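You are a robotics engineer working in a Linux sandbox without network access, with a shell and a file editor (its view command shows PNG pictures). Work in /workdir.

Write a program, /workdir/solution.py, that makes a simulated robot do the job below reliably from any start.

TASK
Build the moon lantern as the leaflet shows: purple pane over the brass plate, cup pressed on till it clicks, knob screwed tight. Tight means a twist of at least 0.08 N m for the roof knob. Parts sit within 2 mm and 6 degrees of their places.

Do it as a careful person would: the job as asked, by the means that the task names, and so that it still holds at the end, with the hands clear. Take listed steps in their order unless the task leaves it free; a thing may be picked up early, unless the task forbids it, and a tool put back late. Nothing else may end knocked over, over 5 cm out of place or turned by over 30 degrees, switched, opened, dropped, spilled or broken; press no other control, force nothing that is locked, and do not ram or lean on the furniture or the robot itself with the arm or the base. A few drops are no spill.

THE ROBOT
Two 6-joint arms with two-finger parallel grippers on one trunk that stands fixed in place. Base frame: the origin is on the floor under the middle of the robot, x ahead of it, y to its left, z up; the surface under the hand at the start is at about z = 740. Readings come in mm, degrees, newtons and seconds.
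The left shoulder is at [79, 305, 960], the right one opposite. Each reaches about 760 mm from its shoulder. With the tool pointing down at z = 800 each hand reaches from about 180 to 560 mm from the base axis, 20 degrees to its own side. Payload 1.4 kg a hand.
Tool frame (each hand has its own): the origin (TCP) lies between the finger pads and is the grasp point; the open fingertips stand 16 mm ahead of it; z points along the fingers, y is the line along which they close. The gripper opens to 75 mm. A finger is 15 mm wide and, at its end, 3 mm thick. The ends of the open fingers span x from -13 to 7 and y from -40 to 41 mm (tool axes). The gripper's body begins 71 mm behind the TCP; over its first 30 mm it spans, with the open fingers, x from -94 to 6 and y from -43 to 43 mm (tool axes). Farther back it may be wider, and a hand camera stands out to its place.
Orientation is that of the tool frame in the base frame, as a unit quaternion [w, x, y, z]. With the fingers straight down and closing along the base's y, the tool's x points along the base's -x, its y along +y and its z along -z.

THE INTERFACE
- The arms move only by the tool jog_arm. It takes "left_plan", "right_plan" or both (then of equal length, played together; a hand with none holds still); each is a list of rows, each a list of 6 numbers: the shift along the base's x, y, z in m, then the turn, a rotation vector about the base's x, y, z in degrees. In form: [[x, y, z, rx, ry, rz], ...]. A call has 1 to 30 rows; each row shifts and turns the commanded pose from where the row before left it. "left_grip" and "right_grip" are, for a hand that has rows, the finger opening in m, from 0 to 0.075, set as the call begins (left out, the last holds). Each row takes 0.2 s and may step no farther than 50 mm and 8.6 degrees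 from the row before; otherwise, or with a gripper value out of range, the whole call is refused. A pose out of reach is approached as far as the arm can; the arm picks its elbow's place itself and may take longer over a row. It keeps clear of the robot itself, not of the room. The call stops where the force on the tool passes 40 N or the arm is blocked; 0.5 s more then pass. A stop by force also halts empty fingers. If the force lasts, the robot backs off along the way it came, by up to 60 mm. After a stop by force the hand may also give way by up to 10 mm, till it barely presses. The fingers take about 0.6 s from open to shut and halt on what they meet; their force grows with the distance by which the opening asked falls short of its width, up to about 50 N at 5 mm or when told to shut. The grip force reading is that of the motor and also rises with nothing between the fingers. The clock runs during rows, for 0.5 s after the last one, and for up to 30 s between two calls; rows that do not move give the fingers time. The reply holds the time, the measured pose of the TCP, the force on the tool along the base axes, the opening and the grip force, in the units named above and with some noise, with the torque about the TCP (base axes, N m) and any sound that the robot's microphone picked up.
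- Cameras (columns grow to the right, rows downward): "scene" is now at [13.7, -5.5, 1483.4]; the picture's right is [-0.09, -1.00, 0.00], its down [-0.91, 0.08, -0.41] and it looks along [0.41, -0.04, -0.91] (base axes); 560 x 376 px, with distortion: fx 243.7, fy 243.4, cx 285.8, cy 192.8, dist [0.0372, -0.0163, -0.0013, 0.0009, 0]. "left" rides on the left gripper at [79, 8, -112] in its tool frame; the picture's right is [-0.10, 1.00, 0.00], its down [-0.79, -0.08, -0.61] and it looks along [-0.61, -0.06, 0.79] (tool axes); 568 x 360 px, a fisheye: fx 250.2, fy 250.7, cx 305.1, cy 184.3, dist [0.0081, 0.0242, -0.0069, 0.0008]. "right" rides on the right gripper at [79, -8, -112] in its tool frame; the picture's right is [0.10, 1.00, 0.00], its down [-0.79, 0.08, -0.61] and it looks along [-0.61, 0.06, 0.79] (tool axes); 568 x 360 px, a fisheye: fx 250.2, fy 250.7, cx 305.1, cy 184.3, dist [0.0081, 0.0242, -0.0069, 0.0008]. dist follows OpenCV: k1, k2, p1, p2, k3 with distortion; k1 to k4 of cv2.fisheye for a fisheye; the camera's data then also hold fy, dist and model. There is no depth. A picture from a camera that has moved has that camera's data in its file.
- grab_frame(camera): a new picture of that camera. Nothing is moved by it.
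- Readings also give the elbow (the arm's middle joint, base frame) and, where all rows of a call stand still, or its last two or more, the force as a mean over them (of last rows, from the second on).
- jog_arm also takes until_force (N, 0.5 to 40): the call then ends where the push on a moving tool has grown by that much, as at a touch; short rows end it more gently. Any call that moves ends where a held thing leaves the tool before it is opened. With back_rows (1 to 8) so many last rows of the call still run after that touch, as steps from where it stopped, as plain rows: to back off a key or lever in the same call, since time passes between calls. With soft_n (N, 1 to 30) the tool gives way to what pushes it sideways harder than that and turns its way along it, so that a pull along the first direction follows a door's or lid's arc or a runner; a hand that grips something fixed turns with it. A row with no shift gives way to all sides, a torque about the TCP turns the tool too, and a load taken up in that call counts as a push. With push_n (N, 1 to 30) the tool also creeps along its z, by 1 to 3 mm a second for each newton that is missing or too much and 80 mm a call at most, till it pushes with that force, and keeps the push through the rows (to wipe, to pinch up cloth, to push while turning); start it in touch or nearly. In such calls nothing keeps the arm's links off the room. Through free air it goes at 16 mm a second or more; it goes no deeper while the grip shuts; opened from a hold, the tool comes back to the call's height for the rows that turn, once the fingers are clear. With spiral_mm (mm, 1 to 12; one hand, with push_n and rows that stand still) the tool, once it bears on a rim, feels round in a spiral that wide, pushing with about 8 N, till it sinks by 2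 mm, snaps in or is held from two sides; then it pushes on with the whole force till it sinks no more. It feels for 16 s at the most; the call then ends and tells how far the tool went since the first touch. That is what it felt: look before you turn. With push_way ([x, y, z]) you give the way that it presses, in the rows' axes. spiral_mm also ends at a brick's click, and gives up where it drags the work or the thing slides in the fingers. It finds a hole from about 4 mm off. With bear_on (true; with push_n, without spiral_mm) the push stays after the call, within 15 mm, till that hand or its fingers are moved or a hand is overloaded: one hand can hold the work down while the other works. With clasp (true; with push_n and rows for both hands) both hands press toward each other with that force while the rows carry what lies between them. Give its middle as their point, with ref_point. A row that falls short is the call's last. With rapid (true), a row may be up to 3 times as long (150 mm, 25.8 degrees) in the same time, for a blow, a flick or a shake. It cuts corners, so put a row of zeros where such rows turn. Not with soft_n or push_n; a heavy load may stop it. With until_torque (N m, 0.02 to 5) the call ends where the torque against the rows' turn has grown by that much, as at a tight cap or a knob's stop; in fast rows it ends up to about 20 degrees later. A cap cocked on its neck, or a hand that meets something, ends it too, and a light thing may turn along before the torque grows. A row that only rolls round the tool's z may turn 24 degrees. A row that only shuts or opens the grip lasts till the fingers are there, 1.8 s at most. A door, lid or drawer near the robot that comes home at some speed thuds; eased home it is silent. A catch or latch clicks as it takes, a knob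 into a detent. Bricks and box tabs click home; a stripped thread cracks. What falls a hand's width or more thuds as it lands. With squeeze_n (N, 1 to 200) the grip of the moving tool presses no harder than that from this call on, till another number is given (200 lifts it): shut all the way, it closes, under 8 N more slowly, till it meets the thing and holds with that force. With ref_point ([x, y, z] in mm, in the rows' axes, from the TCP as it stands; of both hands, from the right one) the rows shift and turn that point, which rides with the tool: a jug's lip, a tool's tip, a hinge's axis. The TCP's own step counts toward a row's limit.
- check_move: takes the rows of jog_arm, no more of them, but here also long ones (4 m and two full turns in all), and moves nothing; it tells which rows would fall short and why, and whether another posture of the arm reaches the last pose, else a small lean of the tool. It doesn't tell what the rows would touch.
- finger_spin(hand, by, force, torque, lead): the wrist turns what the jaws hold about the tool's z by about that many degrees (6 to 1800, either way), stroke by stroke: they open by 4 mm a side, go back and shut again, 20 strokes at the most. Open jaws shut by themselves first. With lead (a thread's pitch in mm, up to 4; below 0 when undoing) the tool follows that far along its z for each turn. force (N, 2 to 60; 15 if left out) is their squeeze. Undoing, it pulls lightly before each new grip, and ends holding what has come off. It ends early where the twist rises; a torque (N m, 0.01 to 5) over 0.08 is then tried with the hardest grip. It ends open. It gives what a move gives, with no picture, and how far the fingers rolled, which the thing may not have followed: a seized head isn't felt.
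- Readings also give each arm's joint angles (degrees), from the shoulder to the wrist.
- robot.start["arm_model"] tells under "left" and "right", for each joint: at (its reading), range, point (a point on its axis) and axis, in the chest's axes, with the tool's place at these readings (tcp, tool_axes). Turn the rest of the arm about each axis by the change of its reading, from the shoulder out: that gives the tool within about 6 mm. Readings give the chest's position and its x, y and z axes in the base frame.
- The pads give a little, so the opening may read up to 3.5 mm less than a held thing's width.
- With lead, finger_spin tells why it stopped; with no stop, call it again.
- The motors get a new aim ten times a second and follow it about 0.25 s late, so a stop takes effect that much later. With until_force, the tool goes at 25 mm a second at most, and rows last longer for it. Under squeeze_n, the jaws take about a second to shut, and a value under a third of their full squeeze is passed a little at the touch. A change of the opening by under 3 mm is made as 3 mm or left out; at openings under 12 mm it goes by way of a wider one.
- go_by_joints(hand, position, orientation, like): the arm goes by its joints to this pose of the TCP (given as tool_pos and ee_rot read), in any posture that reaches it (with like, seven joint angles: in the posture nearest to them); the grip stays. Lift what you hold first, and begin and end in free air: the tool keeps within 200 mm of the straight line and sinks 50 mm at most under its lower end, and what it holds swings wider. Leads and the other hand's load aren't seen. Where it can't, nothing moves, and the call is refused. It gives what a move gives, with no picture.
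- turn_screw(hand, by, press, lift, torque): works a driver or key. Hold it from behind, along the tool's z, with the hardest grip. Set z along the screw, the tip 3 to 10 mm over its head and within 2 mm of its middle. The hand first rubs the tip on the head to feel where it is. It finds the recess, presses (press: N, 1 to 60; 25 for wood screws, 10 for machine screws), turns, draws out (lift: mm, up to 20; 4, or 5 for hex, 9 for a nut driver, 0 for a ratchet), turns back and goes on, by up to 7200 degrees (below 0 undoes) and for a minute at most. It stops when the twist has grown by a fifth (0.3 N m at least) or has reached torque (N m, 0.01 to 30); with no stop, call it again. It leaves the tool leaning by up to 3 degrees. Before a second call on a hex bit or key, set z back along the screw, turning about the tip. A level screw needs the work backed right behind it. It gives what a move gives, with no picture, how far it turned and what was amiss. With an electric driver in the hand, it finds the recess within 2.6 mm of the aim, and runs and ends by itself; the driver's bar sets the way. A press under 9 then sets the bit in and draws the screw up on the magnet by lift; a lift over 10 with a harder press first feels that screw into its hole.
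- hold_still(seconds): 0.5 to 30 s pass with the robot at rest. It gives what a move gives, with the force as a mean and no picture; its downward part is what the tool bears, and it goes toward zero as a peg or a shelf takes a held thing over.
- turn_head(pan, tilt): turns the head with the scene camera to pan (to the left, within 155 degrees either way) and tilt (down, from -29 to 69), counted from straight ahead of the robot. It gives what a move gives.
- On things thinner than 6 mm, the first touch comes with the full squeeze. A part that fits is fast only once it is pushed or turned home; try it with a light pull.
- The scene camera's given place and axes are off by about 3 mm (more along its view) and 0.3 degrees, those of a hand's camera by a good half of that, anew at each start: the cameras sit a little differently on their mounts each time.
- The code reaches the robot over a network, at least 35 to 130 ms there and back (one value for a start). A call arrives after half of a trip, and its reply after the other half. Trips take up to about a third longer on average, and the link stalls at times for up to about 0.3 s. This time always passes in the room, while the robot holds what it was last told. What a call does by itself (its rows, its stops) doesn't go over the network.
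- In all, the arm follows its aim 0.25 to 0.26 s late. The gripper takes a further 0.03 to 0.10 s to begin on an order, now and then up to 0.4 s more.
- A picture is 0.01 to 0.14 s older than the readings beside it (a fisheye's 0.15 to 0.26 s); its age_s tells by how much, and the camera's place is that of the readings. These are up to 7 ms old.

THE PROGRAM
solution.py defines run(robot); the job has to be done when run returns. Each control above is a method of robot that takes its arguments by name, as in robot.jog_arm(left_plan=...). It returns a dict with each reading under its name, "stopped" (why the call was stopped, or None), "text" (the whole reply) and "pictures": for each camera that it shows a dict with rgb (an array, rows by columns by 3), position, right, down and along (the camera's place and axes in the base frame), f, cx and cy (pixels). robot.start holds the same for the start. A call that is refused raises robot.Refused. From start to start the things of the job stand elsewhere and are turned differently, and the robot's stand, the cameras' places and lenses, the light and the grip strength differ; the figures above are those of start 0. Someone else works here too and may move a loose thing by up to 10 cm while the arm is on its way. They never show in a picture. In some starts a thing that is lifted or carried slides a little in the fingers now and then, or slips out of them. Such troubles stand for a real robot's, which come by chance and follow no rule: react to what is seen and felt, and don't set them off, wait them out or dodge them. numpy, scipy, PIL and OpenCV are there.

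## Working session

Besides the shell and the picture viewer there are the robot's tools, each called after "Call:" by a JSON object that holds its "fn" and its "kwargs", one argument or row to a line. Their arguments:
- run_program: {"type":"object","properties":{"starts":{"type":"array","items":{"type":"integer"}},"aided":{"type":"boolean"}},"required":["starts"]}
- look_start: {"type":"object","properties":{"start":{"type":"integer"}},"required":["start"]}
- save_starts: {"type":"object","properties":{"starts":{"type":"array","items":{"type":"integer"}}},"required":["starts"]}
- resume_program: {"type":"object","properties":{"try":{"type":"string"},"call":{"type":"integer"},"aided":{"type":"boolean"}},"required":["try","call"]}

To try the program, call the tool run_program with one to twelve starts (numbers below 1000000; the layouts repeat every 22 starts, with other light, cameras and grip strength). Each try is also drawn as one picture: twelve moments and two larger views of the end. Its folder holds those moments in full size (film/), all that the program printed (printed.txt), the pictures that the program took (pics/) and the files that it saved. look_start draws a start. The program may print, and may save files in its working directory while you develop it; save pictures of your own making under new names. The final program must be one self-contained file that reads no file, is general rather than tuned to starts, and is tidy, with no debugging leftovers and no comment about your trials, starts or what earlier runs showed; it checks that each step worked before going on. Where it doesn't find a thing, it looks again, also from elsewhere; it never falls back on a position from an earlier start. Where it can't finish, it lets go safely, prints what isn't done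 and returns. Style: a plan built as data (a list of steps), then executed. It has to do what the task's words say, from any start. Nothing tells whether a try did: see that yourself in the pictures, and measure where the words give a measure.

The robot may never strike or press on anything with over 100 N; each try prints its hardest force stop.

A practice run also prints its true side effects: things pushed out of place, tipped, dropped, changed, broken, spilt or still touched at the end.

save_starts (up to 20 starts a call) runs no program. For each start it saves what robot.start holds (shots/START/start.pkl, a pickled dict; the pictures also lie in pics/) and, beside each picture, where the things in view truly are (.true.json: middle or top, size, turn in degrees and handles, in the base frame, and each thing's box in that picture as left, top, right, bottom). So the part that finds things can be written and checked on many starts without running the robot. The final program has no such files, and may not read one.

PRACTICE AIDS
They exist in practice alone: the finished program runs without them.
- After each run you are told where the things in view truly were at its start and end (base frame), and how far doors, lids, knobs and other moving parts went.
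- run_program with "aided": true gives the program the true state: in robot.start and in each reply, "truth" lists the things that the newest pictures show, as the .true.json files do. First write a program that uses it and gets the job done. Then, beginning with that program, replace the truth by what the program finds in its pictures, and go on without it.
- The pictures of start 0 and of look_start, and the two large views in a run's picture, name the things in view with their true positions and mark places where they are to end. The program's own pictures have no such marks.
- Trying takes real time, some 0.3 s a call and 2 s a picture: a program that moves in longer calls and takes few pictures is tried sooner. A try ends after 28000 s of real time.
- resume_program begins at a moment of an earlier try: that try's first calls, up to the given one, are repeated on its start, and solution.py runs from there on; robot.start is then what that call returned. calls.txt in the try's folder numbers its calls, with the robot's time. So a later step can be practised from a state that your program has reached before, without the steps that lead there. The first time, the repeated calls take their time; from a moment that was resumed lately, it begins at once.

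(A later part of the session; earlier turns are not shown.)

```bash
cd /workdir && cat src/e_belief.py
```

```text
# ---------------------------------------------------------------- what is where

ARM_ERRORS = {  # mean and standard deviation: of the joints' errors, of the shoulder's place and of the camera's
    "offset": (0, np.radians([0.4, 0.5, 0.5, 2.2, 2.2, 2.2])),
    "flex": (np.radians([0.4, 0, 0.5, 0.75]), np.radians([0.25] * 4)),
    "drift": (0, np.radians([0.12] * 3 + [0.16] * 3)),
    "jitter": (0, np.radians([0.04] * 3 + [0.07] * 3)),
    "shoulder": (spread(0, 0, -2, 0, -0.8, 0), spread(3, 3, 3, 0.15, 0.35, 0)),
    "mount": (0, spread(1.2, 1.2, 2.4, 0.17, 0.17, 0.17)),
}
BACKLASH = np.array([0.6, 0, 0, 0, 0.33, 0.13])  # the share of a small lead of its command by which a reading runs ahead
NAMES = (*RESTS, *POSTS, *PANES, "jaws")
ON_TABLE = spread(0, 0, 0.15, 0.05, 0.05, 0)


class Belief:
    """A Kalman filter over the arms' errors, the cameras' errors and the poses of all things."""

    def __init__(self, arms):
        self.arms, self.block, means, sizes = arms, {}, [], []
        blocks = {(hand, key): error for hand in HANDS for key, error in ARM_ERRORS.items()}
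        blocks.update({name: (0, np.zeros(6)) for name in NAMES}, scene=(0, spread(3, 3, 5, 0.3, 0.3, 0.3)))
        for key, (mean, size) in blocks.items():
            self.block[key] = slice(len(sizes), len(sizes) + len(size))
            means += list(mean + 0 * size)
            sizes += list(size)
        self.x, self.sizes = np.array(means), np.array(sizes)
        carry = np.eye(len(sizes))
        for hand, arm in arms.items():  # the joints' errors turn a tool far more than they shift it
            carry[self.block[hand, "shoulder"], self.block[hand, "offset"]][:3] = -arm.chain.jacobian(arm.q)[:3]
        self.cov = carry * self.sizes ** 2 @ carry.T
        self.local, self.holder, self.parent, self.seat = {}, {}, {}, {}
        self.head = None

    # ---- arms and cameras

    def joint_errors(self, hand, q):
        """The matrix that turns the state into the differences between true and read joint angles."""
        points, axes, tool = self.arms[hand].chain.links(q)
        rows = np.zeros((6, len(self.x)))
        for key in ("offset", "drift", "jitter"):
            rows[:, self.block[hand, key]] = np.eye(6)
        levers = np.cross(axes[1:5], points[1:5] - apply(tool, [-40, 0, -90]))[:, 2]
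        rows[1:5, self.block[hand, "flex"]] = np.diag(levers / [400, 400, 150, 150])
        return rows

    def posture(self, hand):
        """The true joint angles."""
        arm = self.arms[hand]
        return arm.q + BACKLASH * (arm.q - arm.aim).clip(-0.009, 0.009) + self.joint_errors(hand, arm.q) @ self.x

    def reading_for(self, hand, true):
        errors = self.joint_errors(hand, true - self.x[self.block[hand, "offset"]]) @ self.x
        return true - errors + self.x[self.block[hand, "jitter"]]

    def footing(self, hand):
        """How a whole arm lies off its given place."""
        origin = self.arms[hand].chain.origin
        return shift(*origin) @ twist(self.x[self.block[hand, "shoulder"]]) @ shift(*-origin)

    def links(self, hand, true):
        """Where the joints' points, their axes and the tool truly are in true postures."""
        (points, axes, tool), footing = self.arms[hand].chain.links(true), self.footing(hand)
        return apply(footing, points), axes @ footing[:3, :3].T, footing @ tool

    def tool(self, hand, rate=False):
        """The true pose of a tool; with rate, also how it twists with the state."""
        points, axes, tool = self.links(hand, self.posture(hand))
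        if not rate:
            return tool
        change = np.vstack([np.cross(points, axes).T, axes.T]) @ self.joint_errors(hand, self.arms[hand].q)
        change[:, self.block[hand, "shoulder"]] = adjoint(shift(*points[0]))
        return tool, change

    def solve(self, hand, tool):
        """The true joint angles for true tool poses, and how many degrees they keep from the limits."""
        chain = self.arms[hand].chain
        true, room = chain.solve(inv(self.footing(hand)) @ tool)
        return true, np.minimum(room + 1, chain.room(true - self.x[self.block[hand, "offset"]]))

    def arm_touched(self, hand):
        """A touch takes up the play in the joints, and bends the arm."""
        block = self.block[hand, "jitter"]
        self.cov[block, block] += np.diag(np.radians([0.2, 0.15, 0.15, 0.25, 0.25, 0.2]) ** 2)

    def arm_moved(self, hand, by):
        """Errors that belong to one posture fade as the arm leaves it."""
        jitter = 0.95 * np.exp(-np.abs(by) / 0.01 - norm(by) / 0.05)
        for key, kept in (("drift", np.full(6, np.exp(-norm(by) / 0.8))), ("jitter", jitter)):
            block = self.block[hand, key]
            self.x[block] *= kept
            self.cov[block] *= kept[:, None]
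            self.cov[:, block] *= kept
            self.cov[block, block] += np.diag(self.sizes[block] ** 2 * (1 - kept ** 2))

    def frame(self, key, local, hand):
        """The pose of something fixed to a hand or to the room, and how it twists with the state."""
        place, change = self.tool(hand, rate=True) if hand else (np.eye(4), np.zeros((6, len(self.x))))
        place = place @ local @ twist(self.x[self.block[key]])
        change[:, self.block[key]] += adjoint(place)
        return place, change

    def camera(self, name):
        if name == "scene":
            return self.frame("scene", self.head, None)
        return self.frame((name, "mount"), self.arms[name].mount, name)

    # ---- things

    def thing(self, name):
        return self.frame(name, self.local[name], self.holder.get(name))

    def pose(self, name):
        hand = self.holder.get(name)
        return (self.tool(hand) if hand else np.eye(4)) @ self.local[name] @ twist(self.x[self.block[name]])

    def middle(self, name):
        return apply(self.pose(name), shape_of(name).middle)

    def bodies(self, skip=()):
        return [(self.pose(name), shape_of(name)) for name in self.local if name not in skip]

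    def children(self, name):
        return [child for child in NAMES if self.parent.get(child) == name]

    def family(self, name):
        return [name] + [member for child in self.children(name) for member in self.family(child)]

    def root(self, name):
        return self.root(self.parent[name]) if name in self.parent else name

    def assign(self, name, local, change, noise):
        """Gives a thing a new pose, whose error is change times the state's error, plus noise. Its contents go along."""
        block = self.block[name]
        self.local[name], self.x[block] = local, 0
        rows = change @ self.cov
        own = rows @ change.T + noise
        self.cov[block], self.cov[:, block] = rows, rows.T
        self.cov[block, block] = own
        for child in self.children(name):
            self.join(child, name, *self.seat[child])

    @staticmethod
    def noise(place, sizes, about):
        carry = adjoint(inv(place) @ about) * sizes
        return carry @ carry.T

    def put(self, name, place, sizes):
        """A thing stands alone on the table."""
        self.holder.pop(name, None)
        self.parent.pop(name, None)
        about = shift(*apply(place, shape_of(name).middle)[:2], TABLE)
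        self.assign(name, place, np.zeros((6, len(self.x))), self.noise(place, sizes + ON_TABLE, about))

    def join(self, name, parent, offset, sizes):
        """A thing sits in another one."""
        self.holder.pop(name, None)
        self.parent[name], self.seat[name] = parent, (offset, sizes)
        if parent in self.holder:
            self.holder[name] = self.holder[parent]
        if parent in self.local:
            change = np.zeros((6, len(self.x)))
            change[:, self.block[parent]] = adjoint(inv(offset))
            self.assign(name, self.local[parent] @ twist(self.x[self.block[parent]]) @ offset, change, np.diag(sizes ** 2))

    def take(self, name, hand, grasp):
        """The fingers close: they centre and square the thing, and leave the rest of its pose as it was."""
        (place, change), (tool, tool_change) = self.thing(name), self.tool(hand, rate=True)
        free = np.array([1, 0, 1, 0, 1, 0])
        local = inv(grasp @ twist(free * untwist(inv(grasp) @ inv(place) @ tool)))
        change = adjoint(inv(local)) @ (free[:, None] * (adjoint(inv(tool)) @ (change - tool_change)))
        self.parent.pop(name, None)
        self.holder[name] = hand
        self.assign(name, local, change, self.noise(local, spread(0.7, 0.2, 0.7, 0.4, 1.0, 0.4), np.eye(4)))

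    def set_down(self, name, place):
        """A held thing comes to rest on the table, in this pose or nearly."""
        about = shift(*apply(place, shape_of(name).middle)[:2], TABLE)
        level = np.array([1, 1, 0, 0, 0, 1])[:, None] * (adjoint(inv(about)) @ self.thing(name)[1])
        self.holder.pop(name)
        self.assign(name, place, adjoint(inv(place) @ about) @ level, self.noise(place, spread(3, 3, 0, 0, 0, 3) + ON_TABLE, about))

    def relabel(self, name, by):
        """The same thing in the same spot, with its frame turned to another of its like sides."""
        change = np.zeros((6, len(self.x)))
        change[:, self.block[name]] = adjoint(inv(by))
        for child in self.children(name):
            self.seat[child] = (inv(by) @ self.seat[child][0], self.seat[child][1])
        self.assign(name, self.local[name] @ twist(self.x[self.block[name]]) @ by, change, 0)

    def forget(self, name):
        """A thing, and all that sits in it, is no longer known to be anywhere."""
        for member in self.family(name):
            self.local.pop(member, None)
            self.holder.pop(member, None)
        self.parent.pop(name, None)

    def loosen(self, name, sizes):
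        """A thing, and all that sits in it, may have moved: on the table, or in the fingers."""
        hand = self.holder.get(name)
        about = self.tool(hand) if hand else shift(*self.middle(name)[:2], TABLE)
        if name in self.parent:
            about = self.pose(name)
        carry = np.zeros((len(self.x), 6))
        for member in self.family(name):
            carry[self.block[member]] = adjoint(inv(self.pose(member)) @ about) * sizes
        self.cov += carry @ carry.T

    def copy(self):
        return [part.copy() for part in (self.x, self.cov, self.local, self.holder, self.parent, self.seat)]

    def restore(self, saved):
        self.x, self.cov, self.local, self.holder, self.parent, self.seat = (part.copy() for part in saved)

    def hand_bodies(self, hand, tool=None):
        arm = self.arms[hand]
        tool = self.tool(hand) if tool is None else tool
        return [(tool @ shift(y=side * arm.width / 2), shape) for side, shape in FINGERS] + [(tool, PALM)]

    def arm_bodies(self, hand):
        arm = self.arms[hand]
        points, axes, _ = self.links(hand, self.posture(hand))
        bodies = self.hand_bodies(hand) + [(self.tool(hand) @ arm.mount, CAMERA)]
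        for start, end in (points[1:3], points[2:4]):
            way = unit(end - start)
            bodies.append((pose(np.c_[np.cross(axes[1], way), axes[1], way], start), LINK))
        return bodies


# ---------------------------------------------------------------- fitting things to pictures

class Sight:
    """Fits the belief to one picture."""

    def __init__(self, belief, picture):
        self.belief, self.picture, self.seen, self.matches = belief, picture, {}, {}
        self.random = np.random.default_rng(0)

    def relative(self, names):
        """Each thing's pose as the camera sees it, and how these twist with the state."""
        eye, eye_change = self.belief.camera(self.picture.camera)
        things = [self.belief.thing(name) for name in names]
        return ([inv(eye) @ place for place, _ in things],
                np.vstack([adjoint(inv(place)) @ (change - eye_change) for place, change in things]))

    def robot_bodies(self):
        bodies = [(np.eye(4), STAND, 6.0)]
        for hand in HANDS * ("jaws" not in self.belief.local):
            own = hand == self.picture.camera
            bodies += [(p, s, 2.0 if own else 6.0) for p, s in (self.belief.hand_bodies if own else self.belief.arm_bodies)(hand)]
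        return bodies

    def outlines(self, names):
        belief = self.belief
        back = inv(belief.camera(self.picture.camera)[0])
        places = {name: back @ belief.pose(name) for name in belief.local}
        robot = [(back @ place, shape, margin) for place, shape, margin in self.robot_bodies()]
        outlines = {}
        for name in names:
            shape = shape_of(name)
            if self.picture.shows(apply(places[name], shape.points[::7])).any():
                others = [(place, shape_of(n), -0.3 if belief.root(n) == belief.root(name) else 1.0)
                          for n, place in places.items() if n != name]
                outline = Outline(self.picture, shape, places[name], robot + others)
                if outline.rim.sum() >= 8:
                    outlines[name] = outline
        return outlines

    def search(self, outlines):
        """Tries poses as widely as they are in doubt, and moves the belief to the one that matches best."""
        belief, picture = self.belief, self.picture
        places, change = self.relative(list(outlines))
        values, vectors = np.linalg.eigh(change @ belief.cov @ change.T)
        vectors, sizes = vectors[:, values > 1e-10], np.sqrt(values[values > 1e-10])
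        probes, moves = [], []
        for k, (outline, place) in enumerate(zip(outlines.values(), places)):
            pixels, rate = outline.pixels(picture, place)
            probes.append(outline.probes(pixels))
            moves.append(rate @ (vectors * sizes)[6 * k:6 * k + 6])
        chosen = self.random.permutation(sum(map(len, moves)))[:160]
        spots, channels, weights = (np.concatenate(column)[chosen] for column in zip(*probes))
        moves = np.concatenate(moves)[chosen]
        _, reach, modes = np.linalg.svd(moves.reshape(2 * len(chosen), -1), full_matrices=False)
        reach /= np.sqrt(len(chosen))
        modes, reach = modes[reach > 0.4][:7], reach[reach > 0.4][:7]
        if not len(reach):
            return
        moves = (moves @ modes.T).reshape(-1, len(reach))
        stages = ((2.5, int(np.clip(40 * reach[0] ** 2, 300, 2500)), 9.0), (2.5, 300, 3.0), (2.5, 200, 1.5),
                  (0.8, 300, 1.2), (0.8, 200, 0.6))
        best = np.zeros((1, len(reach)))
        for blur, count, step in stages[0 if reach[0] > 1.5 else 3:]:
            width = np.minimum(1.2, step / reach) if step < 9 else 1.2
            trials = best[self.random.integers(len(best), size=count)] + width * self.random.normal(size=(count, len(reach)))
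            trials = np.vstack([best, trials])
            at = spots + (trials @ moves.T).reshape(len(trials), -1, 1, 2)
            score = (picture.stack(blur)[picture.flat_index(channels, at)] * weights).sum((1, 2)) / len(chosen)
            best = trials[np.argsort(0.004 * (trials ** 2).sum(1) - score)[:8]]
        belief.x += belief.cov @ change.T @ (vectors / sizes) @ (modes.T @ best[0])

    def measure(self, outline, place, reach):
        """The normal equations that the edges near an outline give for a twist of the thing, and how well it matches."""
        pixels, rate = outline.pixels(self.picture, place)
        offset, contrast = self.picture.edges_near(pixels, outline.normals, reach)
        rows = (rate * outline.normals[..., None]).sum(1)
        sigma = np.hypot(0.3, 0.2 / outline.pixel_mm)
        clear = contrast ** 2 / (contrast ** 2 + 0.04 ** 2)
        weight = clear * (0.5 + 0.5 * outline.rim) / (1 + (offset / (sigma * reach)) ** 2) ** 1.5
        weight *= min(1, 40 / len(pixels)) / sigma ** 2
        spots, channels, signs = outline.probes(pixels)
        tint = self.picture.colour.ravel()[self.picture.flat_index(channels[:, 1:], spots[:, 1:])]
        inside = signs[:, 1:] > 0
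        met = clear * np.exp(-0.5 * (offset / (2.2 * sigma)) ** 2)
        match = np.sqrt(np.average(met, weights=0.15 + outline.rim) * min(1, 0.15 + tint[inside].sum() / max(inside.sum(), 1)))
        normal, middle = rows.T @ (rows * weight[:, None]), outline.points.mean(0)
        pixel, view = outline.pixel_mm.mean(), middle - inv(place)[:3, 3]
        lever = np.sqrt(((outline.points - middle) ** 2).sum(1).mean())
        bias, coarse = np.hypot(0.12, 0.3 * pixel), max(1, pixel / 0.8) ** 1.5  # blur and shadows falsify depth and tilt most
        depth, roll = coarse * 0.5 * pixel * norm(view) / lever, 0.6 * bias / lever
        axes = np.linalg.svd(view[None])[2].T
        carry = adjoint(pose(axes, middle)) * [np.hypot(bias, depth), bias, bias, roll, coarse * roll, coarse * roll]
        damp = inv(np.eye(6) + normal @ carry @ carry.T)
        return damp @ normal, damp @ rows.T @ (weight * offset), match

    def fit(self, names, least=0.6, guessed=False):
        """Fits the things together and keeps what the well matched ones tell. Gives each seen thing's match."""
        belief, before = self.belief, self.belief.x.copy()
        outlines = self.outlines(names)
        if outlines:
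            self.search(outlines)
            outlines = self.outlines(names)
        if not outlines:
            belief.x = before
            return {}
        if guessed:  # a place guessed from this very picture says nothing about the camera
            belief.loosen(names[0], spread(40, 40, 0, 0, 0, 0))
        size = 6 * len(outlines)
        for reach in (4, 4, 3, 3, 2, 2, 1.5, 1.5):
            places, change = self.relative(list(outlines))
            information, pull, matches = np.zeros((size, size)), np.zeros(size), {}
            for k, (name, outline) in enumerate(outlines.items()):
                block = slice(6 * k, 6 * k + 6)
                normal, gradient, matches[name] = self.measure(outline, places[k], reach)
                if matches[name] > (least if reach < 2 else least / 2):
                    information[block, block], pull[block] = normal, gradient
            gain = belief.cov @ change.T @ inv(np.eye(size) + information @ change @ belief.cov @ change.T)
            belief.x = before + gain @ (pull + information @ change @ (belief.x - before))
        belief.cov -= gain @ information @ change @ belief.cov
        belief.cov = (belief.cov + belief.cov.T) / 2
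        self.seen.update(outlines)
        return matches

    def agreement(self, name, matches=None):
        """How well a thing and its contents match, taken together; None if too little of them is in view."""
        matches = self.matches if matches is None else matches
        family = [member for member in self.belief.family(name) if member in matches]
        if any(self.seen[member].share > 0.25 for member in family):
            return np.average([matches[member] for member in family], weights=[self.seen[member].rim.sum() for member in family])

    def fit_jaws(self):
        """The wide open fingers tell how a hand's camera sits on its mount."""
        self.belief.holder["jaws"] = self.picture.camera
        self.belief.assign("jaws", np.eye(4), np.zeros((6, len(self.belief.x))), 0)
        self.fit(["jaws"], 0.3)
        self.belief.forget("jaws")

    def tint(self, colour, points, skip):
        """How much of a colour those of the points show that are in view, and how many these are."""
        belief, picture = self.belief, self.picture
        eye = belief.camera(picture.camera)[0]
        bodies = self.robot_bodies() + [(place, shape, 1.0) for place, shape in belief.bodies(skip)]
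        points = apply(inv(eye), points)[~hidden(eye[:3, 3], points, bodies)]
        pixels = picture.project(points[picture.shows(points)])
        if not len(pixels):
            return 0.0, 0
        return float(picture.sample(picture.colour[list(COLOURS).index(colour)], pixels[None]).mean()), len(pixels)

    # ---- finding things anew

    def from_above(self, channel, height, skip=()):
        """A colour map laid flat at a height, on the table's grid, and where it is in plain view."""
        belief, picture = self.belief, self.picture
        eye = belief.camera(picture.camera)[0]
        points = np.dstack([*GRID, np.full(GRID[0].shape, TABLE + height)])
        seen = apply(inv(eye), points)
        cover = np.zeros(picture.rgb.shape[:2], np.uint8)
        for place, shape in belief.bodies(skip) + [body[:2] for body in self.robot_bodies()]:
            corners = apply(inv(eye) @ place, shape.points)
            corners = corners[unit(corners)[:, 2] > 0.2]
            if len(corners) > 2:
                cv2.fillConvexPoly(cover, cv2.convexHull(np.rint(picture.project(corners)).astype(np.int32)), 255)
        pixels = picture.project(seen)
        plain = picture.shows(seen) & (picture.sample(cv2.dilate(cover, np.ones((3, 3))), pixels) == 0)
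        return picture.sample(picture.colour[channel], pixels) * plain, plain

    def guesses(self, name, region):
        """Lists of likely poses, one list for each place where the thing's colour lies amid bare table."""
        shape, found = shape_of(name), []
        for rest, yaws, height in RESTS[name]:
            skip = self.belief.family(name)
            (own, plain), (table, _) = (self.from_above(c, height, skip) for c in (shape.colours[0], 0))
            half = int(shape.radius / CELL) + 5
            for yaw in yaws:
                place = turn(z=yaw) @ shift(*-apply(rest, shape.middle)[:2]) @ rest
                inner = np.zeros((2 * half + 1,) * 2, np.float32)
                for corners in shape.corners:
                    cells = np.rint(16 * (apply(place, corners)[:, :2] / CELL + half)).astype(np.int32)
                    cv2.fillConvexPoly(inner, cv2.convexHull(cells), 1, shift=4)
                ring = cv2.dilate(inner, np.ones((7, 7))) - cv2.dilate(inner, np.ones((3, 3)))
                inner, ring = inner / inner.sum(), ring / ring.sum()
                filled = cv2.filter2D(own * region, -1, inner - ring / 2)
                score = np.maximum(filled, 0) * (0.2 + cv2.filter2D(table + np.float32(0.4) * ~plain, -1, ring))
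                found.append((score, place))
        for _ in range(3):
            peaks = [(score.max(), np.unravel_index(score.argmax(), score.shape), place) for score, place in found]
            peaks.sort(key=lambda peak: -peak[0])
            if peaks[0][0] < 0.1:
                return
            yield [shift(GRID[0][cell], GRID[1][cell], TABLE) @ place for value, cell, place in peaks[:12]
                   if value > (0.6 if shape.radius < 40 else 0.85) * peaks[0][0]]
            cell = peaks[0][1]
            for score, _ in found:
                score[np.hypot(GRID[0] - GRID[0][cell], GRID[1] - GRID[1][cell]) < shape.radius] = 0

    def sort_panes(self):
        """Finds in which order the panes stand in their rack."""
        belief, face = self.belief, np.array([[x, 0, z] for x in range(-32, 33, 8) for z in range(40, 95, 6)])
        slots = [belief.seat[pane] for pane in PANES]
        tints = [[self.tint(colour, apply(belief.pose(slot), face), [slot])[0] for slot in PANES] for colour in PANES]
        for pane, slot in zip(PANES, linear_sum_assignment(tints, maximize=True)[1]):
            belief.join(pane, "pane rack", *slots[slot])

    def find(self, name, region):
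        """Looks for a thing, with all that sits in it, in a region of the table. Gives the match, or zero."""
        belief, saved, best = self.belief, self.belief.copy(), (0.6, None)
        before, radius = belief.pose(name) if name in belief.local else None, shape_of(name).radius
        doubt = 6 if radius < 150 else 20
        for places in self.guesses(name, region):
            for place in places:
                if before is not None and name in SYMMETRY:
                    turned_by = yaw_of(place) - yaw_of(before)
                    place = place @ turn(z=wrap(turned_by, SYMMETRY[name]) - turned_by)
                belief.restore(saved)
                belief.put(name, place, spread(doubt, doubt, 0, 0, 0, 12 if radius < 40 else 5))
                match = self.fit([name], 0.4, guessed=True).get(name, 0) * value_at(region, belief.middle(name))
                if match > 0.45 and belief.children(name):
                    if name == "pane rack" and before is None:
                        self.sort_panes()
                    match = np.mean([match, *self.fit(belief.family(name)).values()])
                if match > best[0]:
                    best = (match, belief.copy())
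            if best[0] > 0.8:
                break
        belief.restore(best[1] or saved)
        return best[0] if best[1] else 0.0


CELL = 4.0
GRID = np.meshgrid(np.arange(100, 940, CELL), np.arange(-700, 760, CELL))


def cells_of(points):
    return np.rint((points[..., :2] - [GRID[0][0, 0], GRID[1][0, 0]]) / CELL).astype(int)


def value_at(values, points):
    """What a map of the table holds under the points."""
    cells = cells_of(points)
    return values[cells[..., 1].clip(0, values.shape[0] - 1), cells[..., 0].clip(0, values.shape[1] - 1)]
```

```bash
cd /workdir && cat src/h_eyes.py src/d_picture.py t38.py
```

```text
# ---------------------------------------------------------------- looking

SEEN = 0.42  # a thing that matches a picture worse than this is not there
PUSHED, SLID, ASKEW = spread(8, 8, 0, 0, 0, 5), spread(4, 0.3, 4, 1, 6, 1), spread(3, 3, 5, 4, 4, 3)


class Eyes:
    """Takes pictures and keeps the belief true to them."""

    def __init__(self, robot, belief):
        self.robot, self.belief = robot, belief
        self.tables, self.table, self.plate = {}, None, np.zeros(4)
        for post, place in zip(POSTS, RACK_OF_POSTS):
            belief.join(post, "post rack", place, PLAY["post"])
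        for pane, place in zip(PANES, RACK_OF_PANES):
            belief.join(pane, "pane rack", place, PLAY["racked pane"])
        for hand in HANDS:
            self.sight(hand, robot.start).fit_jaws()

    def sight(self, camera, reply=None):
        picture = Picture(camera, (reply or self.robot.grab_frame(camera=camera))["pictures"][camera])
        if camera == "scene":
            self.belief.head = picture.told
        self.tables[camera] = picture.table_colour(self.belief.camera(camera)[0], self.tables.get(camera))
        picture.classify(self.tables[camera])
        return Sight(self.belief, picture)

    def look(self, camera, within=1e4, skip=(), doubted=()):
        """Fits all that lies near a camera to a new picture. Gives the sight, with each seen thing's match.

        What matches badly may have been pushed, have slid in the fingers or sit askew: it is looked for more widely."""
        belief, sight = self.belief, self.sight(camera)
        eye = belief.camera(camera)[0][:3, 3]
        names = [n for n in belief.local if n not in ("leaflet", *skip) and norm(belief.pose(n)[:3, 3] - eye) < within]
        before = belief.copy()
        sight.matches = sight.fit(names)
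        for name in [*sorted({belief.root(name) for name in sight.matches}), *doubted]:
            was = sight.agreement(name)
            if was is None or was > 0.6:
                continue
            after = belief.copy()
            belief.restore(before)
            belief.loosen(name, ASKEW if name in belief.parent else SLID if name in belief.holder else PUSHED)
            loosened, matches = belief.copy(), sight.fit(names)
            if (sight.agreement(name, matches) or 0) > max(was + 0.1, 0.66):
                note("     SHIFTED", name, was, sight.agreement(name, matches))  #D
                before, sight.matches = loosened, matches
            else:
                belief.restore(after)
        if sight.matches.get("base", 0) > 0.6:
            self.find_plate(sight)
        return sight

    def map_table(self, sight):
        """The table's top, as the distance of each cell of the grid from its rim."""
        bare = (sight.from_above(0, 0)[0] > 0.5).astype(np.uint8)
        _, labels, sizes, _ = cv2.connectedComponentsWithStats(cv2.morphologyEx(bare, cv2.MORPH_OPEN, np.ones((3, 3))))
        cells = np.argwhere(labels == 1 + sizes[1:, -1].argmax())[:, ::-1]
        top = cv2.fillConvexPoly(np.zeros_like(bare), cv2.convexHull(cells.astype(np.int32)), 1)
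        self.table = CELL * cv2.distanceTransform(np.pad(top, 1), cv2.DIST_L2, 5)[1:-1, 1:-1]

    def discover(self, sight, name, region):
        """Finds a thing in a region of the table. Tells whether it did."""
        belief, new = self.belief, name not in self.belief.local
        if not sight.find(name, region & (self.table > 0)):
            return False
        if name == "base":
            self.plate *= 0
            self.find_plate(sight)
        if name == "post rack" and new and belief.pose(name)[1, 0] > 0:
            belief.put(name, belief.pose(name) @ turn(z=180), spread(2, 2, 0, 0, 0, 1))
            sight.fit(belief.family(name), guessed=True)
        return True

    def find_plate(self, sight):
        """Keeps the base's frame turned to the side on which the pictures so far have shown most brass."""
        base = self.belief.pose("base")
        self.plate += [sight.tint("brass", apply(base @ quarter, PLATE), ["base"])[0] for quarter in QUARTERS]
        side = int(self.plate.argmax())
        if side:
            self.belief.relabel("base", QUARTERS[side])
            self.plate = np.roll(self.plate, -side)


# ---------------------------------------------------------------- pictures

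TURNS = 8


class Picture:
    """One picture with its lens, and maps of where it shows each colour and edges of each direction."""

    def __init__(self, camera, data):
        self.camera, self.rgb = camera, np.asarray(data["rgb"])
        self.focal = np.array([data["f"], data.get("fy", data["f"])])
        self.centre = np.array([data["cx"], data["cy"]])
        self.lens, self.fisheye = np.asarray(data["dist"], float), data["model"] == "fisheye"
        left, _, right = np.linalg.svd(np.array([data["right"], data["down"], data["along"]]).T)
        self.told = pose(left @ right, data["position"])
        self.size = np.array(self.rgb.shape[1::-1])
        self.light = ((np.arange(256) / 255) ** 1.5).astype(np.float32)[self.rgb]
        self.maps = {}

    def project(self, points):
        k = self.lens
        if self.fisheye:
            radius = np.hypot(points[..., 0], points[..., 1]) + 1e-9
            angle = np.arctan2(radius, points[..., 2])
            a2 = angle * angle
            scale = angle * (1 + a2 * (k[0] + a2 * (k[1] + a2 * (k[2] + a2 * k[3])))) / radius
            return points[..., :2] * scale[..., None] * self.focal + self.centre
        x, y = (np.clip(points[..., i] / np.maximum(points[..., 2], 1), -2, 2) for i in (0, 1))
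        r2 = x * x + y * y
        scale = 1 + r2 * (k[0] + r2 * (k[1] + r2 * k[4]))
        return np.stack([x * scale + 2 * k[2] * x * y + k[3] * (r2 + 2 * x * x),
                         y * scale + k[2] * (r2 + 2 * y * y) + 2 * k[3] * x * y], -1) * self.focal + self.centre

    def shows(self, points):
        pixels = self.project(points)
        ahead = unit(points)[..., 2] > 0.45
        return ahead & (pixels > 4).all(-1) & (pixels < self.size - 5).all(-1)

    def sample(self, image, pixels):
        pixels = pixels.astype(np.float32)
        return cv2.remap(image, pixels[..., 0], pixels[..., 1], cv2.INTER_LINEAR)

    def table_colour(self, eye, known=None):
        """The commonest tint where the table must be, or the known one if too little of it is in view."""
        x, y = np.meshgrid(np.arange(340, 700, 6.0), np.arange(-450, 550, 6.0))
        points = apply(inv(eye), np.stack([x, y, 0 * x + TABLE], -1))
        shown = self.shows(points)
        values = self.sample(self.rgb, self.project(points))[shown].astype(np.float32) / 255
        usual = TABLE_COLOUR if known is None else known
        ratios = np.log((values + 0.01) / usual)
        alike = np.abs(ratios - ratios[:, 1:2]).max(1) < (0.22 if known is None else 0.09)
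        values = values[alike & (ratios[:, 1] > -0.45) & (values[:, 1] > 1.03 * values[:, [0, 2]].max(1))]
        return np.median(values, 0) if len(values) > (50 if known is None else 1500) else usual

    def classify(self, table):
        gains = (TABLE_COLOUR / table / 255).astype(np.float32)
        balanced = self.rgb * gains
        glare = np.clip((self.rgb.min(2, keepdims=True) - np.float32(225)) / 25, 0, 1)
        hsv = cv2.cvtColor(balanced + glare * (balanced.max(2, keepdims=True) - balanced), cv2.COLOR_RGB2HSV)
        channels = ((hsv[..., 0] + 130) % 360 - 130, hsv[..., 1].copy(), hsv[..., 2].copy())
        self.colour = np.zeros((len(COLOURS) + 1,) + self.rgb.shape[:2], np.float32)
        for image, ranges in zip(self.colour, COLOURS.values()):
            depth = [np.minimum(c - low, high - c) / soft for c, (low, high), soft in zip(channels, ranges, (7, 0.1, 0.1))]
            np.clip(np.minimum(np.minimum(depth[0], depth[1]), depth[2]) + 0.5, 0, 1, out=image)

    def stack(self, blur):
        """The colour maps followed by the edge maps, blurred and flattened."""
        if not self.maps:
            smooth = cv2.GaussianBlur(self.rgb.astype(np.float32), (0, 0), 0.7)
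            gx, gy = (cv2.Sobel(smooth, -1, *order, scale=1 / 8) for order in ((1, 0), (0, 1)))
            total = np.ones((1, 3), np.float32)
            xx, yy, xy = (cv2.transform(a * b, total) for a, b in ((gx, gx), (gy, gy), (gx, gy)))
            same, differ = (xx - yy) / (xx + yy + 60), 2 * xy / (xx + yy + 60)
            angles = np.arange(TURNS, dtype=np.float32) * np.float32(2 * np.pi / TURNS)
            self.maps[0] = [*self.colour] + [same * np.cos(a) + differ * np.sin(a) for a in angles]
        if blur not in self.maps:
            self.maps[blur] = np.array([cv2.GaussianBlur(m, (0, 0), blur) for m in self.maps[0]]).ravel()
        return self.maps[blur]

    def flat_index(self, channel, pixels):
        column = np.clip(np.rint(pixels[..., 0]).astype(int), 0, self.size[0] - 1)
        row = np.clip(np.rint(pixels[..., 1]).astype(int), 0, self.size[1] - 1)
        return (channel * self.size[1] + row) * self.size[0] + column

    def edges_near(self, pixels, normals, reach):
        """Along each normal: the offset of the likeliest edge, and its contrast (zero where there is none)."""
        offsets = np.arange(-reach - 1.5, reach + 1.51, 0.5)
        line = pixels[:, None] + offsets[None, :, None] * normals[:, None]
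        aside = normals[:, None, ::-1] * [0.8, -0.8]
        profile = sum(self.sample(self.light, line + k * aside) for k in (-1, 0, 1)) / 3
        slope = norm(profile[:, 2:] - profile[:, :-2], axis=2) / np.sqrt(profile.mean((1, 2)) + 0.01)[:, None]
        before, here, after, offsets = slope[:, :-2], slope[:, 1:-1], slope[:, 2:], offsets[2:-2]
        merit = (here >= before) * (here >= after) * here / (here + 0.12) * np.exp(-0.5 * (offsets / reach) ** 2)
        best, rows = merit.argmax(1), np.arange(len(pixels))
        a, b, c = before[rows, best], here[rows, best], after[rows, best]
        offset = offsets[best] + 0.25 * np.clip((a - c) / np.minimum(a - 2 * b + c, -1e-9), -1, 1)
        return offset, b * (merit[rows, best] > 0)


def hidden(eye, points, bodies):
    """Which of the points lie behind one of the bodies, each given as pose, shape and margin."""
    behind = np.zeros(len(points), bool)
    way = unit(points - eye)
    for place, shape, margin in bodies:
        to = apply(place, shape.middle) - eye
        near = np.flatnonzero(~behind & (to @ to - np.maximum(way @ to, 0) ** 2 < (shape.radius + margin) ** 2))
        if len(near):
            back = inv(place)
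            behind[near] = shape.hit(apply(back, eye), apply(back, points[near]), margin)[0] < 1
    return behind


class Outline:
    """The points on a thing's edges that a camera should see, with the colour due on either side of each."""

    def __init__(self, picture, shape, seen_from, bodies):
        eye = inv(seen_from)[:3, 3]
        view = eye - shape.points
        one, other = (shape.n1 * view).sum(1), (shape.n2 * view).sum(1)
        keep = np.flatnonzero(np.where(shape.sharp, (one > 0) | (other > 0), one * other < 0))
        keep = keep[shape.hit(eye, shape.points[keep], -0.15)[0] > 1]
        self.whole = len(keep)
        keep = keep[picture.shows(apply(seen_from, shape.points[keep]))]
        keep = keep[~hidden(np.zeros(3), apply(seen_from, shape.points[keep]), bodies)]
        points, along, view = shape.points[keep], shape.along[keep], view[keep]
        across = unit(np.cross(view, along)) * (norm(view, axis=1) / picture.focal[0])[:, None]
        pixels = picture.project(apply(seen_from, points))
        ahead = picture.project(apply(seen_from, points + along)) - pixels
        normals = unit(ahead)[:, ::-1] * [1, -1]
        normals *= np.sign(((picture.project(apply(seen_from, points + across)) - pixels) * normals).sum(1))[:, None]
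        solid = shape.hit(eye, np.vstack([points + k * across for k in (0.4, -0.4, 1.6, -1.6)]))[1].reshape(4, -1)
        rim = (solid[:2] < 0).any(0)
        gaps = pixels[None] - pixels[:, None]
        crowded = ((np.abs((gaps * normals[:, None]).sum(2)) < 2.2) & (np.abs(normals @ normals.T) > 0.8)
                   & (np.abs((gaps * unit(ahead)[:, None]).sum(2)) < np.maximum(2.5, 2.5 * norm(ahead, axis=1))[:, None])
                   & (norm(np.cross(points[None] - points[:, None], along[:, None]), axis=2) > 1.5)).any(1)
        use = (rim | ~crowded) & (norm(ahead, axis=1) * norm(view, axis=1) > 0.15 * picture.focal[0])
        self.share = len(keep) / max(self.whole, 1)
        self.points, self.normals, self.rim = points[use], normals[use], rim[use]
        self.sides = shape.colours[solid[2:, use]]
        self.pixel_mm = norm(view[use], axis=1) / picture.focal[0]

    def pixels(self, picture, seen_from):
        """Where the points fall, and how that changes with a twist of the thing."""
        points = apply(seen_from, self.points)
        pixels = picture.project(points)
        rate = np.stack([(picture.project(points + 0.01 * axis) - pixels) / 0.01 for axis in seen_from[:3, :3].T], -1)
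        return pixels, np.concatenate([rate, np.cross(self.points[:, None], rate)], -1)

    def probes(self, pixels):
        """Places, maps and weights whose weighted sum is high where the thing is: its edges, and its colour inside only."""
        angle = np.arctan2(self.normals[:, 1], self.normals[:, 0])
        edge = len(COLOURS) + 1 + np.rint(angle / np.pi * TURNS).astype(int) % TURNS
        own = np.where(self.sides < 0, self.sides[::-1], self.sides)
        weight = np.where(self.sides < 0, -0.5, 0.5 + 0.3 * self.rim) * (own >= 0)
        return (np.stack([pixels, pixels + 1.6 * self.normals, pixels - 1.6 * self.normals], 1),
                np.c_[edge, own.T % (len(COLOURS) + 1)], np.c_[0.5 + 0.5 * self.rim, weight.T])
# slide test on the first looks of each hold
from t37 import *
import multiprocessing as mp
MG=float(sys.argv[1]); BL=float(sys.argv[2])
def test(d):
    run=d.split('/')[-1]; rows=[]
    f=d+'/holds.pkl'
    if not os.path.exists(f): pickle.dump(scan(d),open(f,'wb'))
    for n,v in pickle.load(open(f,'rb')):
        for c,e in v['seq'][:2]:
            h,cam=snap(run,c); b=h.belief
            if b.holder.get(n)!=cam: continue
            zerr=e[2]-((b.pose(n)-b.tool(cam)@v['local'])@[0,0,MID[kind(n)],1])[2]
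            S=h.eyes.sight(cam); p=S.picture; back=inv(b.camera(cam)[0]); sl=np.arange(-3,15.1,.5)
            o=Outline(p,shape_of(n),back@shift(z=-3)@b.pose(n),[(back@pl,sh,MG) for pl,sh in b.hand_bodies(cam)]+[(back@b.pose(m),shape_of(m),0) for m in b.children(n)])
            px=np.array([p.project(apply(back@shift(z=-s)@b.pose(n),o.points)) for s in sl])
            w=np.minimum(np.abs(((px[8]-px[6])*o.normals).sum(1)),1)**2
            spots,ch,wt=o.probes(px[0]); at=spots+(px-px[0])[:,:,None]
            V=p.stack(BL)[p.flat_index(ch,at)]*wt*w[:,None]
            rows.append((run[-2:],c,n,zerr,e[3],sl,V.sum(1)/w.sum(),w.sum()))
    return rows
if __name__=='__main__':
    ds=sorted(glob.glob('/workdir/runs/03[12]*'))
    with mp.Pool(2) as P: R=sum(P.map(test,ds,1),[])
    pickle.dump(R,open('t38.pkl','wb'))
```

```bash
cd /workdir && cat src/c_parts.py src/f_arm.py
```

```text
# ---------------------------------------------------------------- the kit

QUARTERS = [turn(z=90 * k) for k in range(4)]
PANES = ("purple", "orange", "teal", "yellow")
FIXTURES = ("leaflet", "pane rack", "post rack")
DECK, CHIMNEY = 22.0, 56.0  # the heights of the base's top and of the roof's
THREAD, PITCH = 6.0, 1.0


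def block(a, b, low, high, x=0.0, y=0.0):
    return rect(a, b, low, x, y), rect(a, b, high, x, y)


def turned(*profile):
    return [circle(diameter, z, count=32 if profile[0][0] > 15 else 12) for diameter, z in profile]


def base_shape():
    shape = Shape().body(*block(132, 132, 0, DECK), colour="walnut")
    for quarter in QUARTERS:
        shape.outline(apply(quarter, rect(14.4, 14.4, DECK, 45, 45)))
    return shape.body(*turned((6, DECK), (6, 28)), colour="brass")


def post_shape():
    corner = [(10, 10), (2.5, 10), (2.5, 5), (-2.5, 5), (-2.5, 10), (-10, 10)]
    ring = np.array(corner + [(-10, -10)] + [(y, x) for x, y in corner[:0:-1]], float)
    shape = Shape().solid(*block(20, 20, 0, 100), colour="black")
    shape.outline(*[np.c_[ring, np.full(len(ring), z)] for z in (0, 100)])
    shape.body(*block(13, 13, -12, 0), colour="black")
    return shape.body(*turned((7, 100), (7, 108), (4, 110)), colour="brass")


def crown_shape():
    shape = Shape().outline(*block(120, 120, 0, 12)).outline(*block(60, 60, 0, 12), hole=True)
    for quarter in QUARTERS:
        shape.solid(*[apply(quarter, ring) for ring in block(120, 30, 0, 12, 0, 45)], colour="walnut")
        shape.outline(apply(quarter, circle(7.8, 12, 45, 45)))
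    return shape


def roof_shape():
    shape = Shape().body(*block(112, 112, 10, 12.6), rect(32, 32, 35.6), colour="copper")
    shape.body(*block(27.7, 27.7, 35.6, 56), colour="copper").body(*block(59, 59, 0, 10), colour="copper")
    return shape.body(*turned((6, 56), (6, 66.6)), colour="brass")


def knob_shape():
    shape = Shape().body(*turned((22.3, 0), (22.3, 3), (28, 6.3), (28, 20), (20, 25), (4, 30.4)), colour="brass")
    return shape.solid(*turned((4, 30), (1, 35)), colour="brass")


SHAPES = {
    "base": base_shape().done(4),
    "post": post_shape().done(),
    "crown": crown_shape().done(4),
    "roof": roof_shape().done(3),
    "knob": knob_shape().done(),
    "cup": Shape().body(*turned((44, 0), (44, 20)), colour="brass").done(),
    "candle": Shape().body(*turned((36.5, 0), (36.5, 41)), colour="white")
                     .solid(*turned((4, 41), (9, 51), (1, 62))).done(),
    "post rack": Shape().body(*block(250, 56, 0, 20), colour="beech").done(5),
    "pane rack": Shape().body(*block(104, 216, 0, 23.5), colour="beech").done(5),
    "leaflet": Shape().body(rect(2, 420, 0, -67), rect(2, 420, 272, 67), colour="paper").done(12),
    **{pane: Shape().body(*block(79, 4, 0, 98), colour=pane).done() for pane in PANES},
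}
LANTERN = Shape().body(*block(132, 132, 0, 150), rect(30, 30, 190)).done(50)

RACK_OF_POSTS = [shift(60 * i - 90, 0, 20) @ QUARTERS[i % 2] for i in range(4)]
RACK_OF_PANES = [shift(0, 56 * i - 84, 8) for i in range(4)]
POSTS = ("post 1", "post 2", "post 3", "post 4")
PLATE = np.array([[x, -62.5, DECK] for x in range(-24, 25, 4)])

# How a thing may rest on the table: its pose there, the turns to try, and the height at which to lay out a picture.
RESTS = {
    "leaflet": [(np.eye(4), range(-40, 41, 10), 0)],
    "pane rack": [(np.eye(4), range(0, 180, 10), 23)],
    "post rack": [(np.eye(4), range(0, 180, 10), 20)],
    "roof": [(np.eye(4), range(0, 90, 10), 12)],
    "base": [(np.eye(4), range(0, 90, 10), DECK)],
    "crown": [(np.eye(4), range(0, 90, 10), 12)],
    "cup": [(np.eye(4), [0], 12)],
    "candle": [(np.eye(4), [0], 22)],
    "knob": [(shift(z=14) @ turn(y=90), range(0, 360, 30), 14), (np.eye(4), [0], 14)],
}
SYMMETRY = {"pane rack": 180, "post rack": 180, "roof": 90, "base": 90, "crown": 90}
PLAY = {  # how far a thing may be from its place in another one
    "post": spread(0.4, 0.4, 0.1, 0.2, 0.2, 1.5), "pane": spread(0.4, 0.3, 0.3, 0.3, 0.2, 0.4),
    "racked pane": spread(1.5, 1, 0.1, 2.5, 0.1, 0.7), "cup": spread(0.3, 0.3, 0.3, 0.3, 0.3, 0),
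    "candle": spread(0.6, 0.6, 0.5, 0.3, 0.3, 0), "crown": spread(0.7, 0.7, 0.3, 0.2, 0.2, 0.7),
    "roof": spread(0.5, 0.5, 0.5, 0.2, 0.2, 0.7), "knob": spread(0.3, 0.3, 1, 0.5, 0.5, 0),
}


def spun(place, step):
    return np.array([place @ turn(z=angle) for angle in range(0, 360, step)])


# What each part sits in, and its places there. The base's plate is on its -y side.
SEATS = {
    "cup": ("base", spun(shift(z=DECK), 15)),
    "candle": ("cup", spun(shift(z=9), 15)),
    **{post: ("base", spun(np.eye(4), 90) @ shift(-45, -45, DECK)) for post in POSTS},
    **{pane: ("base", quarter @ spun(shift(0, -45, DECK), 180)) for pane, quarter in zip(PANES, QUARTERS)},
    "crown": ("base", spun(shift(z=DECK + 100), 90)),
    "roof": ("crown", spun(shift(z=3.7), 90)),
    "knob": ("roof", spun(shift(z=CHIMNEY + THREAD), 15)),
}


class Fit:
    """How a part goes into its place: from what height, how far off its tips may be, and the pushes that bring it home."""

    def __init__(self, entry, within, forces, tips=((0, 0, 0),), inset=0.0, tilt=0.0):
        self.entry, self.within, self.forces, self.tips = entry, np.array(within), forces, np.array(tips, float)
        self.inset, self.tilt = inset, tilt
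        self.targets = self.tips[:, :2] - inset * np.sign(self.tips[:, :2])

    def towards(self, point):
        """The same, tilted so that the tip nearer to the point goes in first."""
        return Fit(self.entry, self.within, self.forces, self.tips, self.inset, np.copysign(self.tilt, point[0]))


FITS = {
    "cup": Fit(6, (1.5, 1.5), (6, 12, 18, 24, 30)),
    "candle": Fit(11, (1.0, 1.0), (3, 3, 5)),
    "post": Fit(12, (0.9, 0.9), (4, 4, 8), [(0, 0, -12)]),
    "pane": Fit(100, (1.3, 0.4), (3, 3, 5), [(-39.5, 0, 0), (39.5, 0, 0)], 1.3, 8.0),
    "racked pane": Fit(15.5, (1.5, 0.8), (3, 3, 5), [(-39.5, 0, 0), (39.5, 0, 0)]),
    "crown": Fit(10, (1.0, 1.0), (4, 4, 8), [(-45, -45, 0), (45, 45, 0)]),
    "roof": Fit(8.3, (0.8, 0.8), (4, 4, 8), [(-30, -30, 0), (30, 30, 0)]),
    "knob": Fit(4.6, (1.0, 1.0), (2, 2)),
}


def kind(name, parent=None):
    return "racked pane" if parent == "pane rack" else "post" if name in POSTS else "pane" if name in PANES else name


def shape_of(name):
    return SHAPES["post" if name in POSTS else name]


# ---------------------------------------------------------------- the robot's own shapes

def finger_shape(*sides, apart=0.0):
    shape = Shape()
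    sections = ((-63, -58, 25), (-50, -51.5, 23.8), (-10.5, -26.9, 7.3), (2, -19, 5.2), (16, -6.9, 2.7))
    for side in sides:
        rings = [rect(6 - back, thick, z, (6 + back) / 2, side * (thick + apart) / 2) for z, back, thick in sections]
        shape.body(*rings[1:3], colour="black").body(*rings[2:], colour="black").solid(*rings[:2])
    return shape


def palm_shape():
    shape = Shape()
    for x in (-69, -19):
        shape.body(*block(50, 86, -101, -64, x), rect(50, 86, -63, x))
    shape.body(*[circle(76, z, -44, 0, 8) for z in (-200, -150, -101)])
    return shape.body(*block(76, 16, -128, -108, 28)).done(12)


FINGERS = [(side, finger_shape(side).done(6)) for side in (1, -1)]
SHAPES["jaws"] = finger_shape(1, -1, apart=75).done(1.5)
SHAPES["jaws"].sharp[:] = False
PALM = palm_shape()
CAMERA = Shape().body(*block(32, 32, -28, 4)).done(10)
LINK = Shape().body(*block(90, 90, -45, 300)).done(60)
STAND = Shape().body(*block(400, 820, 860, 922, -34)).done(200)


# ---------------------------------------------------------------- driving an arm

class Trouble(Exception):
    """Something did not go as planned."""


STILL = np.radians([0.06, 0.1, 0.2, 0.2, 0.2, 0.3])  # smaller moves are left out, as a joint would jump past them
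STROKE = np.radians([0.8, 1.3, 1.3, 1.3, 1.1, 1.1])  # after a move this long, a joint trails by its usual lag
STIFFNESS = np.array([90, 90, 90, 25, 10, 10]) * 1e3  # N mm per radian
SHOULDER = np.eye(6)[1]


class Arm:
    """Sends joint paths as rows, leading each joint by its friction, and keeps the readings."""

    def __init__(self, robot, hand):
        self.robot, self.hand, self.chain = robot, hand, Chain(robot.start, hand)
        self.belief, self.q, self.slack, self.friction = None, None, np.zeros(6), np.ones(6)
        self.read(robot.start)
        self.aim = self.q.copy()
        self.mount = inv(self.chain.tool(self.q)) @ Picture(hand, robot.start["pictures"][hand]).told

    def read(self, reply):
        q = self.chain.joints(reply[self.hand + "_joint angles"])
        rate = self.chain.jacobian(q)[:3]
        miss = reply[self.hand + "_tool_pos"] - self.chain.tool(q)[:3, 3]
        q = q + rate.T @ np.linalg.solve(rate @ rate.T + 200 ** 2 * np.eye(3), miss)
        if self.belief:
            self.slack = np.clip(self.slack + (q - self.q) / np.radians(0.25), -1, 1)
            self.belief.arm_moved(self.hand, q - self.q)
        self.q, self.width, self.reply = q, reply[self.hand + "_width"], reply

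    def lag(self, q):
        """How far friction, which grows with the weight that a joint bears, keeps it behind its command."""
        points, axes, tool = self.chain.links(q)
        shoulder, elbow, wrist = np.cross(axes[1], points[1:4] - [points[4], points[4], tool[:3, 3]])[:, 2]
        return self.friction * np.radians([0.45, max(shoulder / 250, 0.7), max(elbow / 240, 0.9),
                                           0.82 + max(wrist, 0) / 400, 0.87, 0.88])

    def send(self, aims, pace=1.0, rest=0, grip=None, **options):
        """Leads the command through the given postures. Gives the last reply."""
        path = [self.aim]
        for aim in aims:
            tools = self.chain.tool(np.linspace(path[-1], aim, 9))
            way = norm(np.diff(tools[:, :3, 3], axis=0), axis=1).max()
            angle = np.degrees(norm(np.diff(tools[:, :3, :3], axis=0), axis=(1, 2)).max() / np.sqrt(2))
            path += list(np.linspace(path[-1], aim, 1 + max(1, int(np.ceil(8 * max(way / 45, angle / 8) / pace))))[1:])
        path += [path[-1]] * rest
        tools = self.chain.tool(np.array(path))
        rows = [[*(b[:3, 3] - a[:3, 3]) / 1000, *np.degrees(rotvec(b[:3, :3] @ a[:3, :3].T))] for a, b in zip(tools, tools[1:])]
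        if grip is not None:
            options[self.hand + "_grip"] = grip / 1000
        for first in range(0, len(rows), 30):
            self.read(self.robot.jog_arm(**{self.hand + "_plan": rows[first:first + 30]}, **options))
            self.aim = path[min(first + 30, len(rows))]
            if self.reply["stopped"]:
                self.aim = self.q.copy()
                break
        return self.reply

    def follow(self, postures, free=True, **options):
        """Moves through true postures and then takes the lead off. In free air, it learns from what is left over."""
        belief, aims, stroke = self.belief, [], np.zeros(6)
        true, here, slack, lead = belief.posture(self.hand), self.q, self.slack, self.aim - self.q
        for goal in postures:
            moving = np.abs(goal - true) > STILL
            sign = np.where(moving, np.sign(goal - true), slack)
            stroke = stroke * (sign == slack) + moving * np.abs(goal - true)
            true, slack = np.where(moving, goal, true), sign
            wanted = np.where(moving, self.lag(here) * slack, lead)
            if np.abs(wanted - lead).max() > 0.01:
                aims.append(here + 0.2 * lead + 0.8 * wanted)
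            here = np.where(moving, belief.reading_for(self.hand, goal), here)
            lead = np.where(moving, self.lag(here) * slack, lead)
            aims.append(here + lead)
        reply = self.send(aims + [aims[-1]] * 2 + [here], **options)
        if reply["stopped"] or np.abs(self.q - here).max() > 0.09 and free:
            self.aim = self.q.copy()
            raise Trouble(f"the {self.hand} arm was held up ({reply['stopped']})")
        self.slack = np.where(stroke > STROKE / 2, slack, self.slack)
        if free:
            short = (here - self.q) * (stroke > STROKE / 2)
            SHORT.append((self.hand, options.get("pace"), short * slack, stroke, self.friction, here))  #D
            rate = 0.1 if options["pace"] < 0.3 else 0.02
            self.friction = np.clip(self.friction + rate * short * slack / self.lag(here), 0.6, 1.6)
            self.aim = self.aim - np.where(np.abs(short) > 0.4 * self.lag(here), 0.6, 0.3) * short
        return reply

    def drag(self, postures):
        """Moves against a drag, which bends the wrist: what one step leaves undone is added to the next."""
        extra = np.zeros(6)
        for goal in postures + postures[-1:]:
            self.follow([goal + extra], False, pace=0.15)
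            extra = np.clip(extra + 0.6 * (goal - self.belief.posture(self.hand)), -0.1, 0.1)

    def sink(self, angle, rows=6):
        """Lowers the hand by the shoulder alone, so that no other joint jumps."""
        start = np.maximum(self.aim, self.q + 1.1 * self.lag(self.q)) * SHOULDER + self.aim * (1 - SHOULDER)
        return self.send([(self.aim + start) / 2, *np.linspace(start, start + SHOULDER * angle, rows)], rest=1)

    def press(self, force, point, rows=4):
        """Bears down on a point with about this force; with none, takes the load off."""
        wrench = np.r_[-force * UP, np.cross(point - self.chain.tool(self.q)[:3, 3], -force * UP)]
        lead = self.chain.jacobian(self.q).T @ wrench / STIFFNESS
        aim = self.q + lead + np.clip(2 * lead, -self.lag(self.q), self.lag(self.q))
        return self.send(np.linspace(self.aim, aim, rows + 1)[1:], rest=1)

    def grip(self, width, **options):
        return self.send([], rest=1, grip=width, **options)
```

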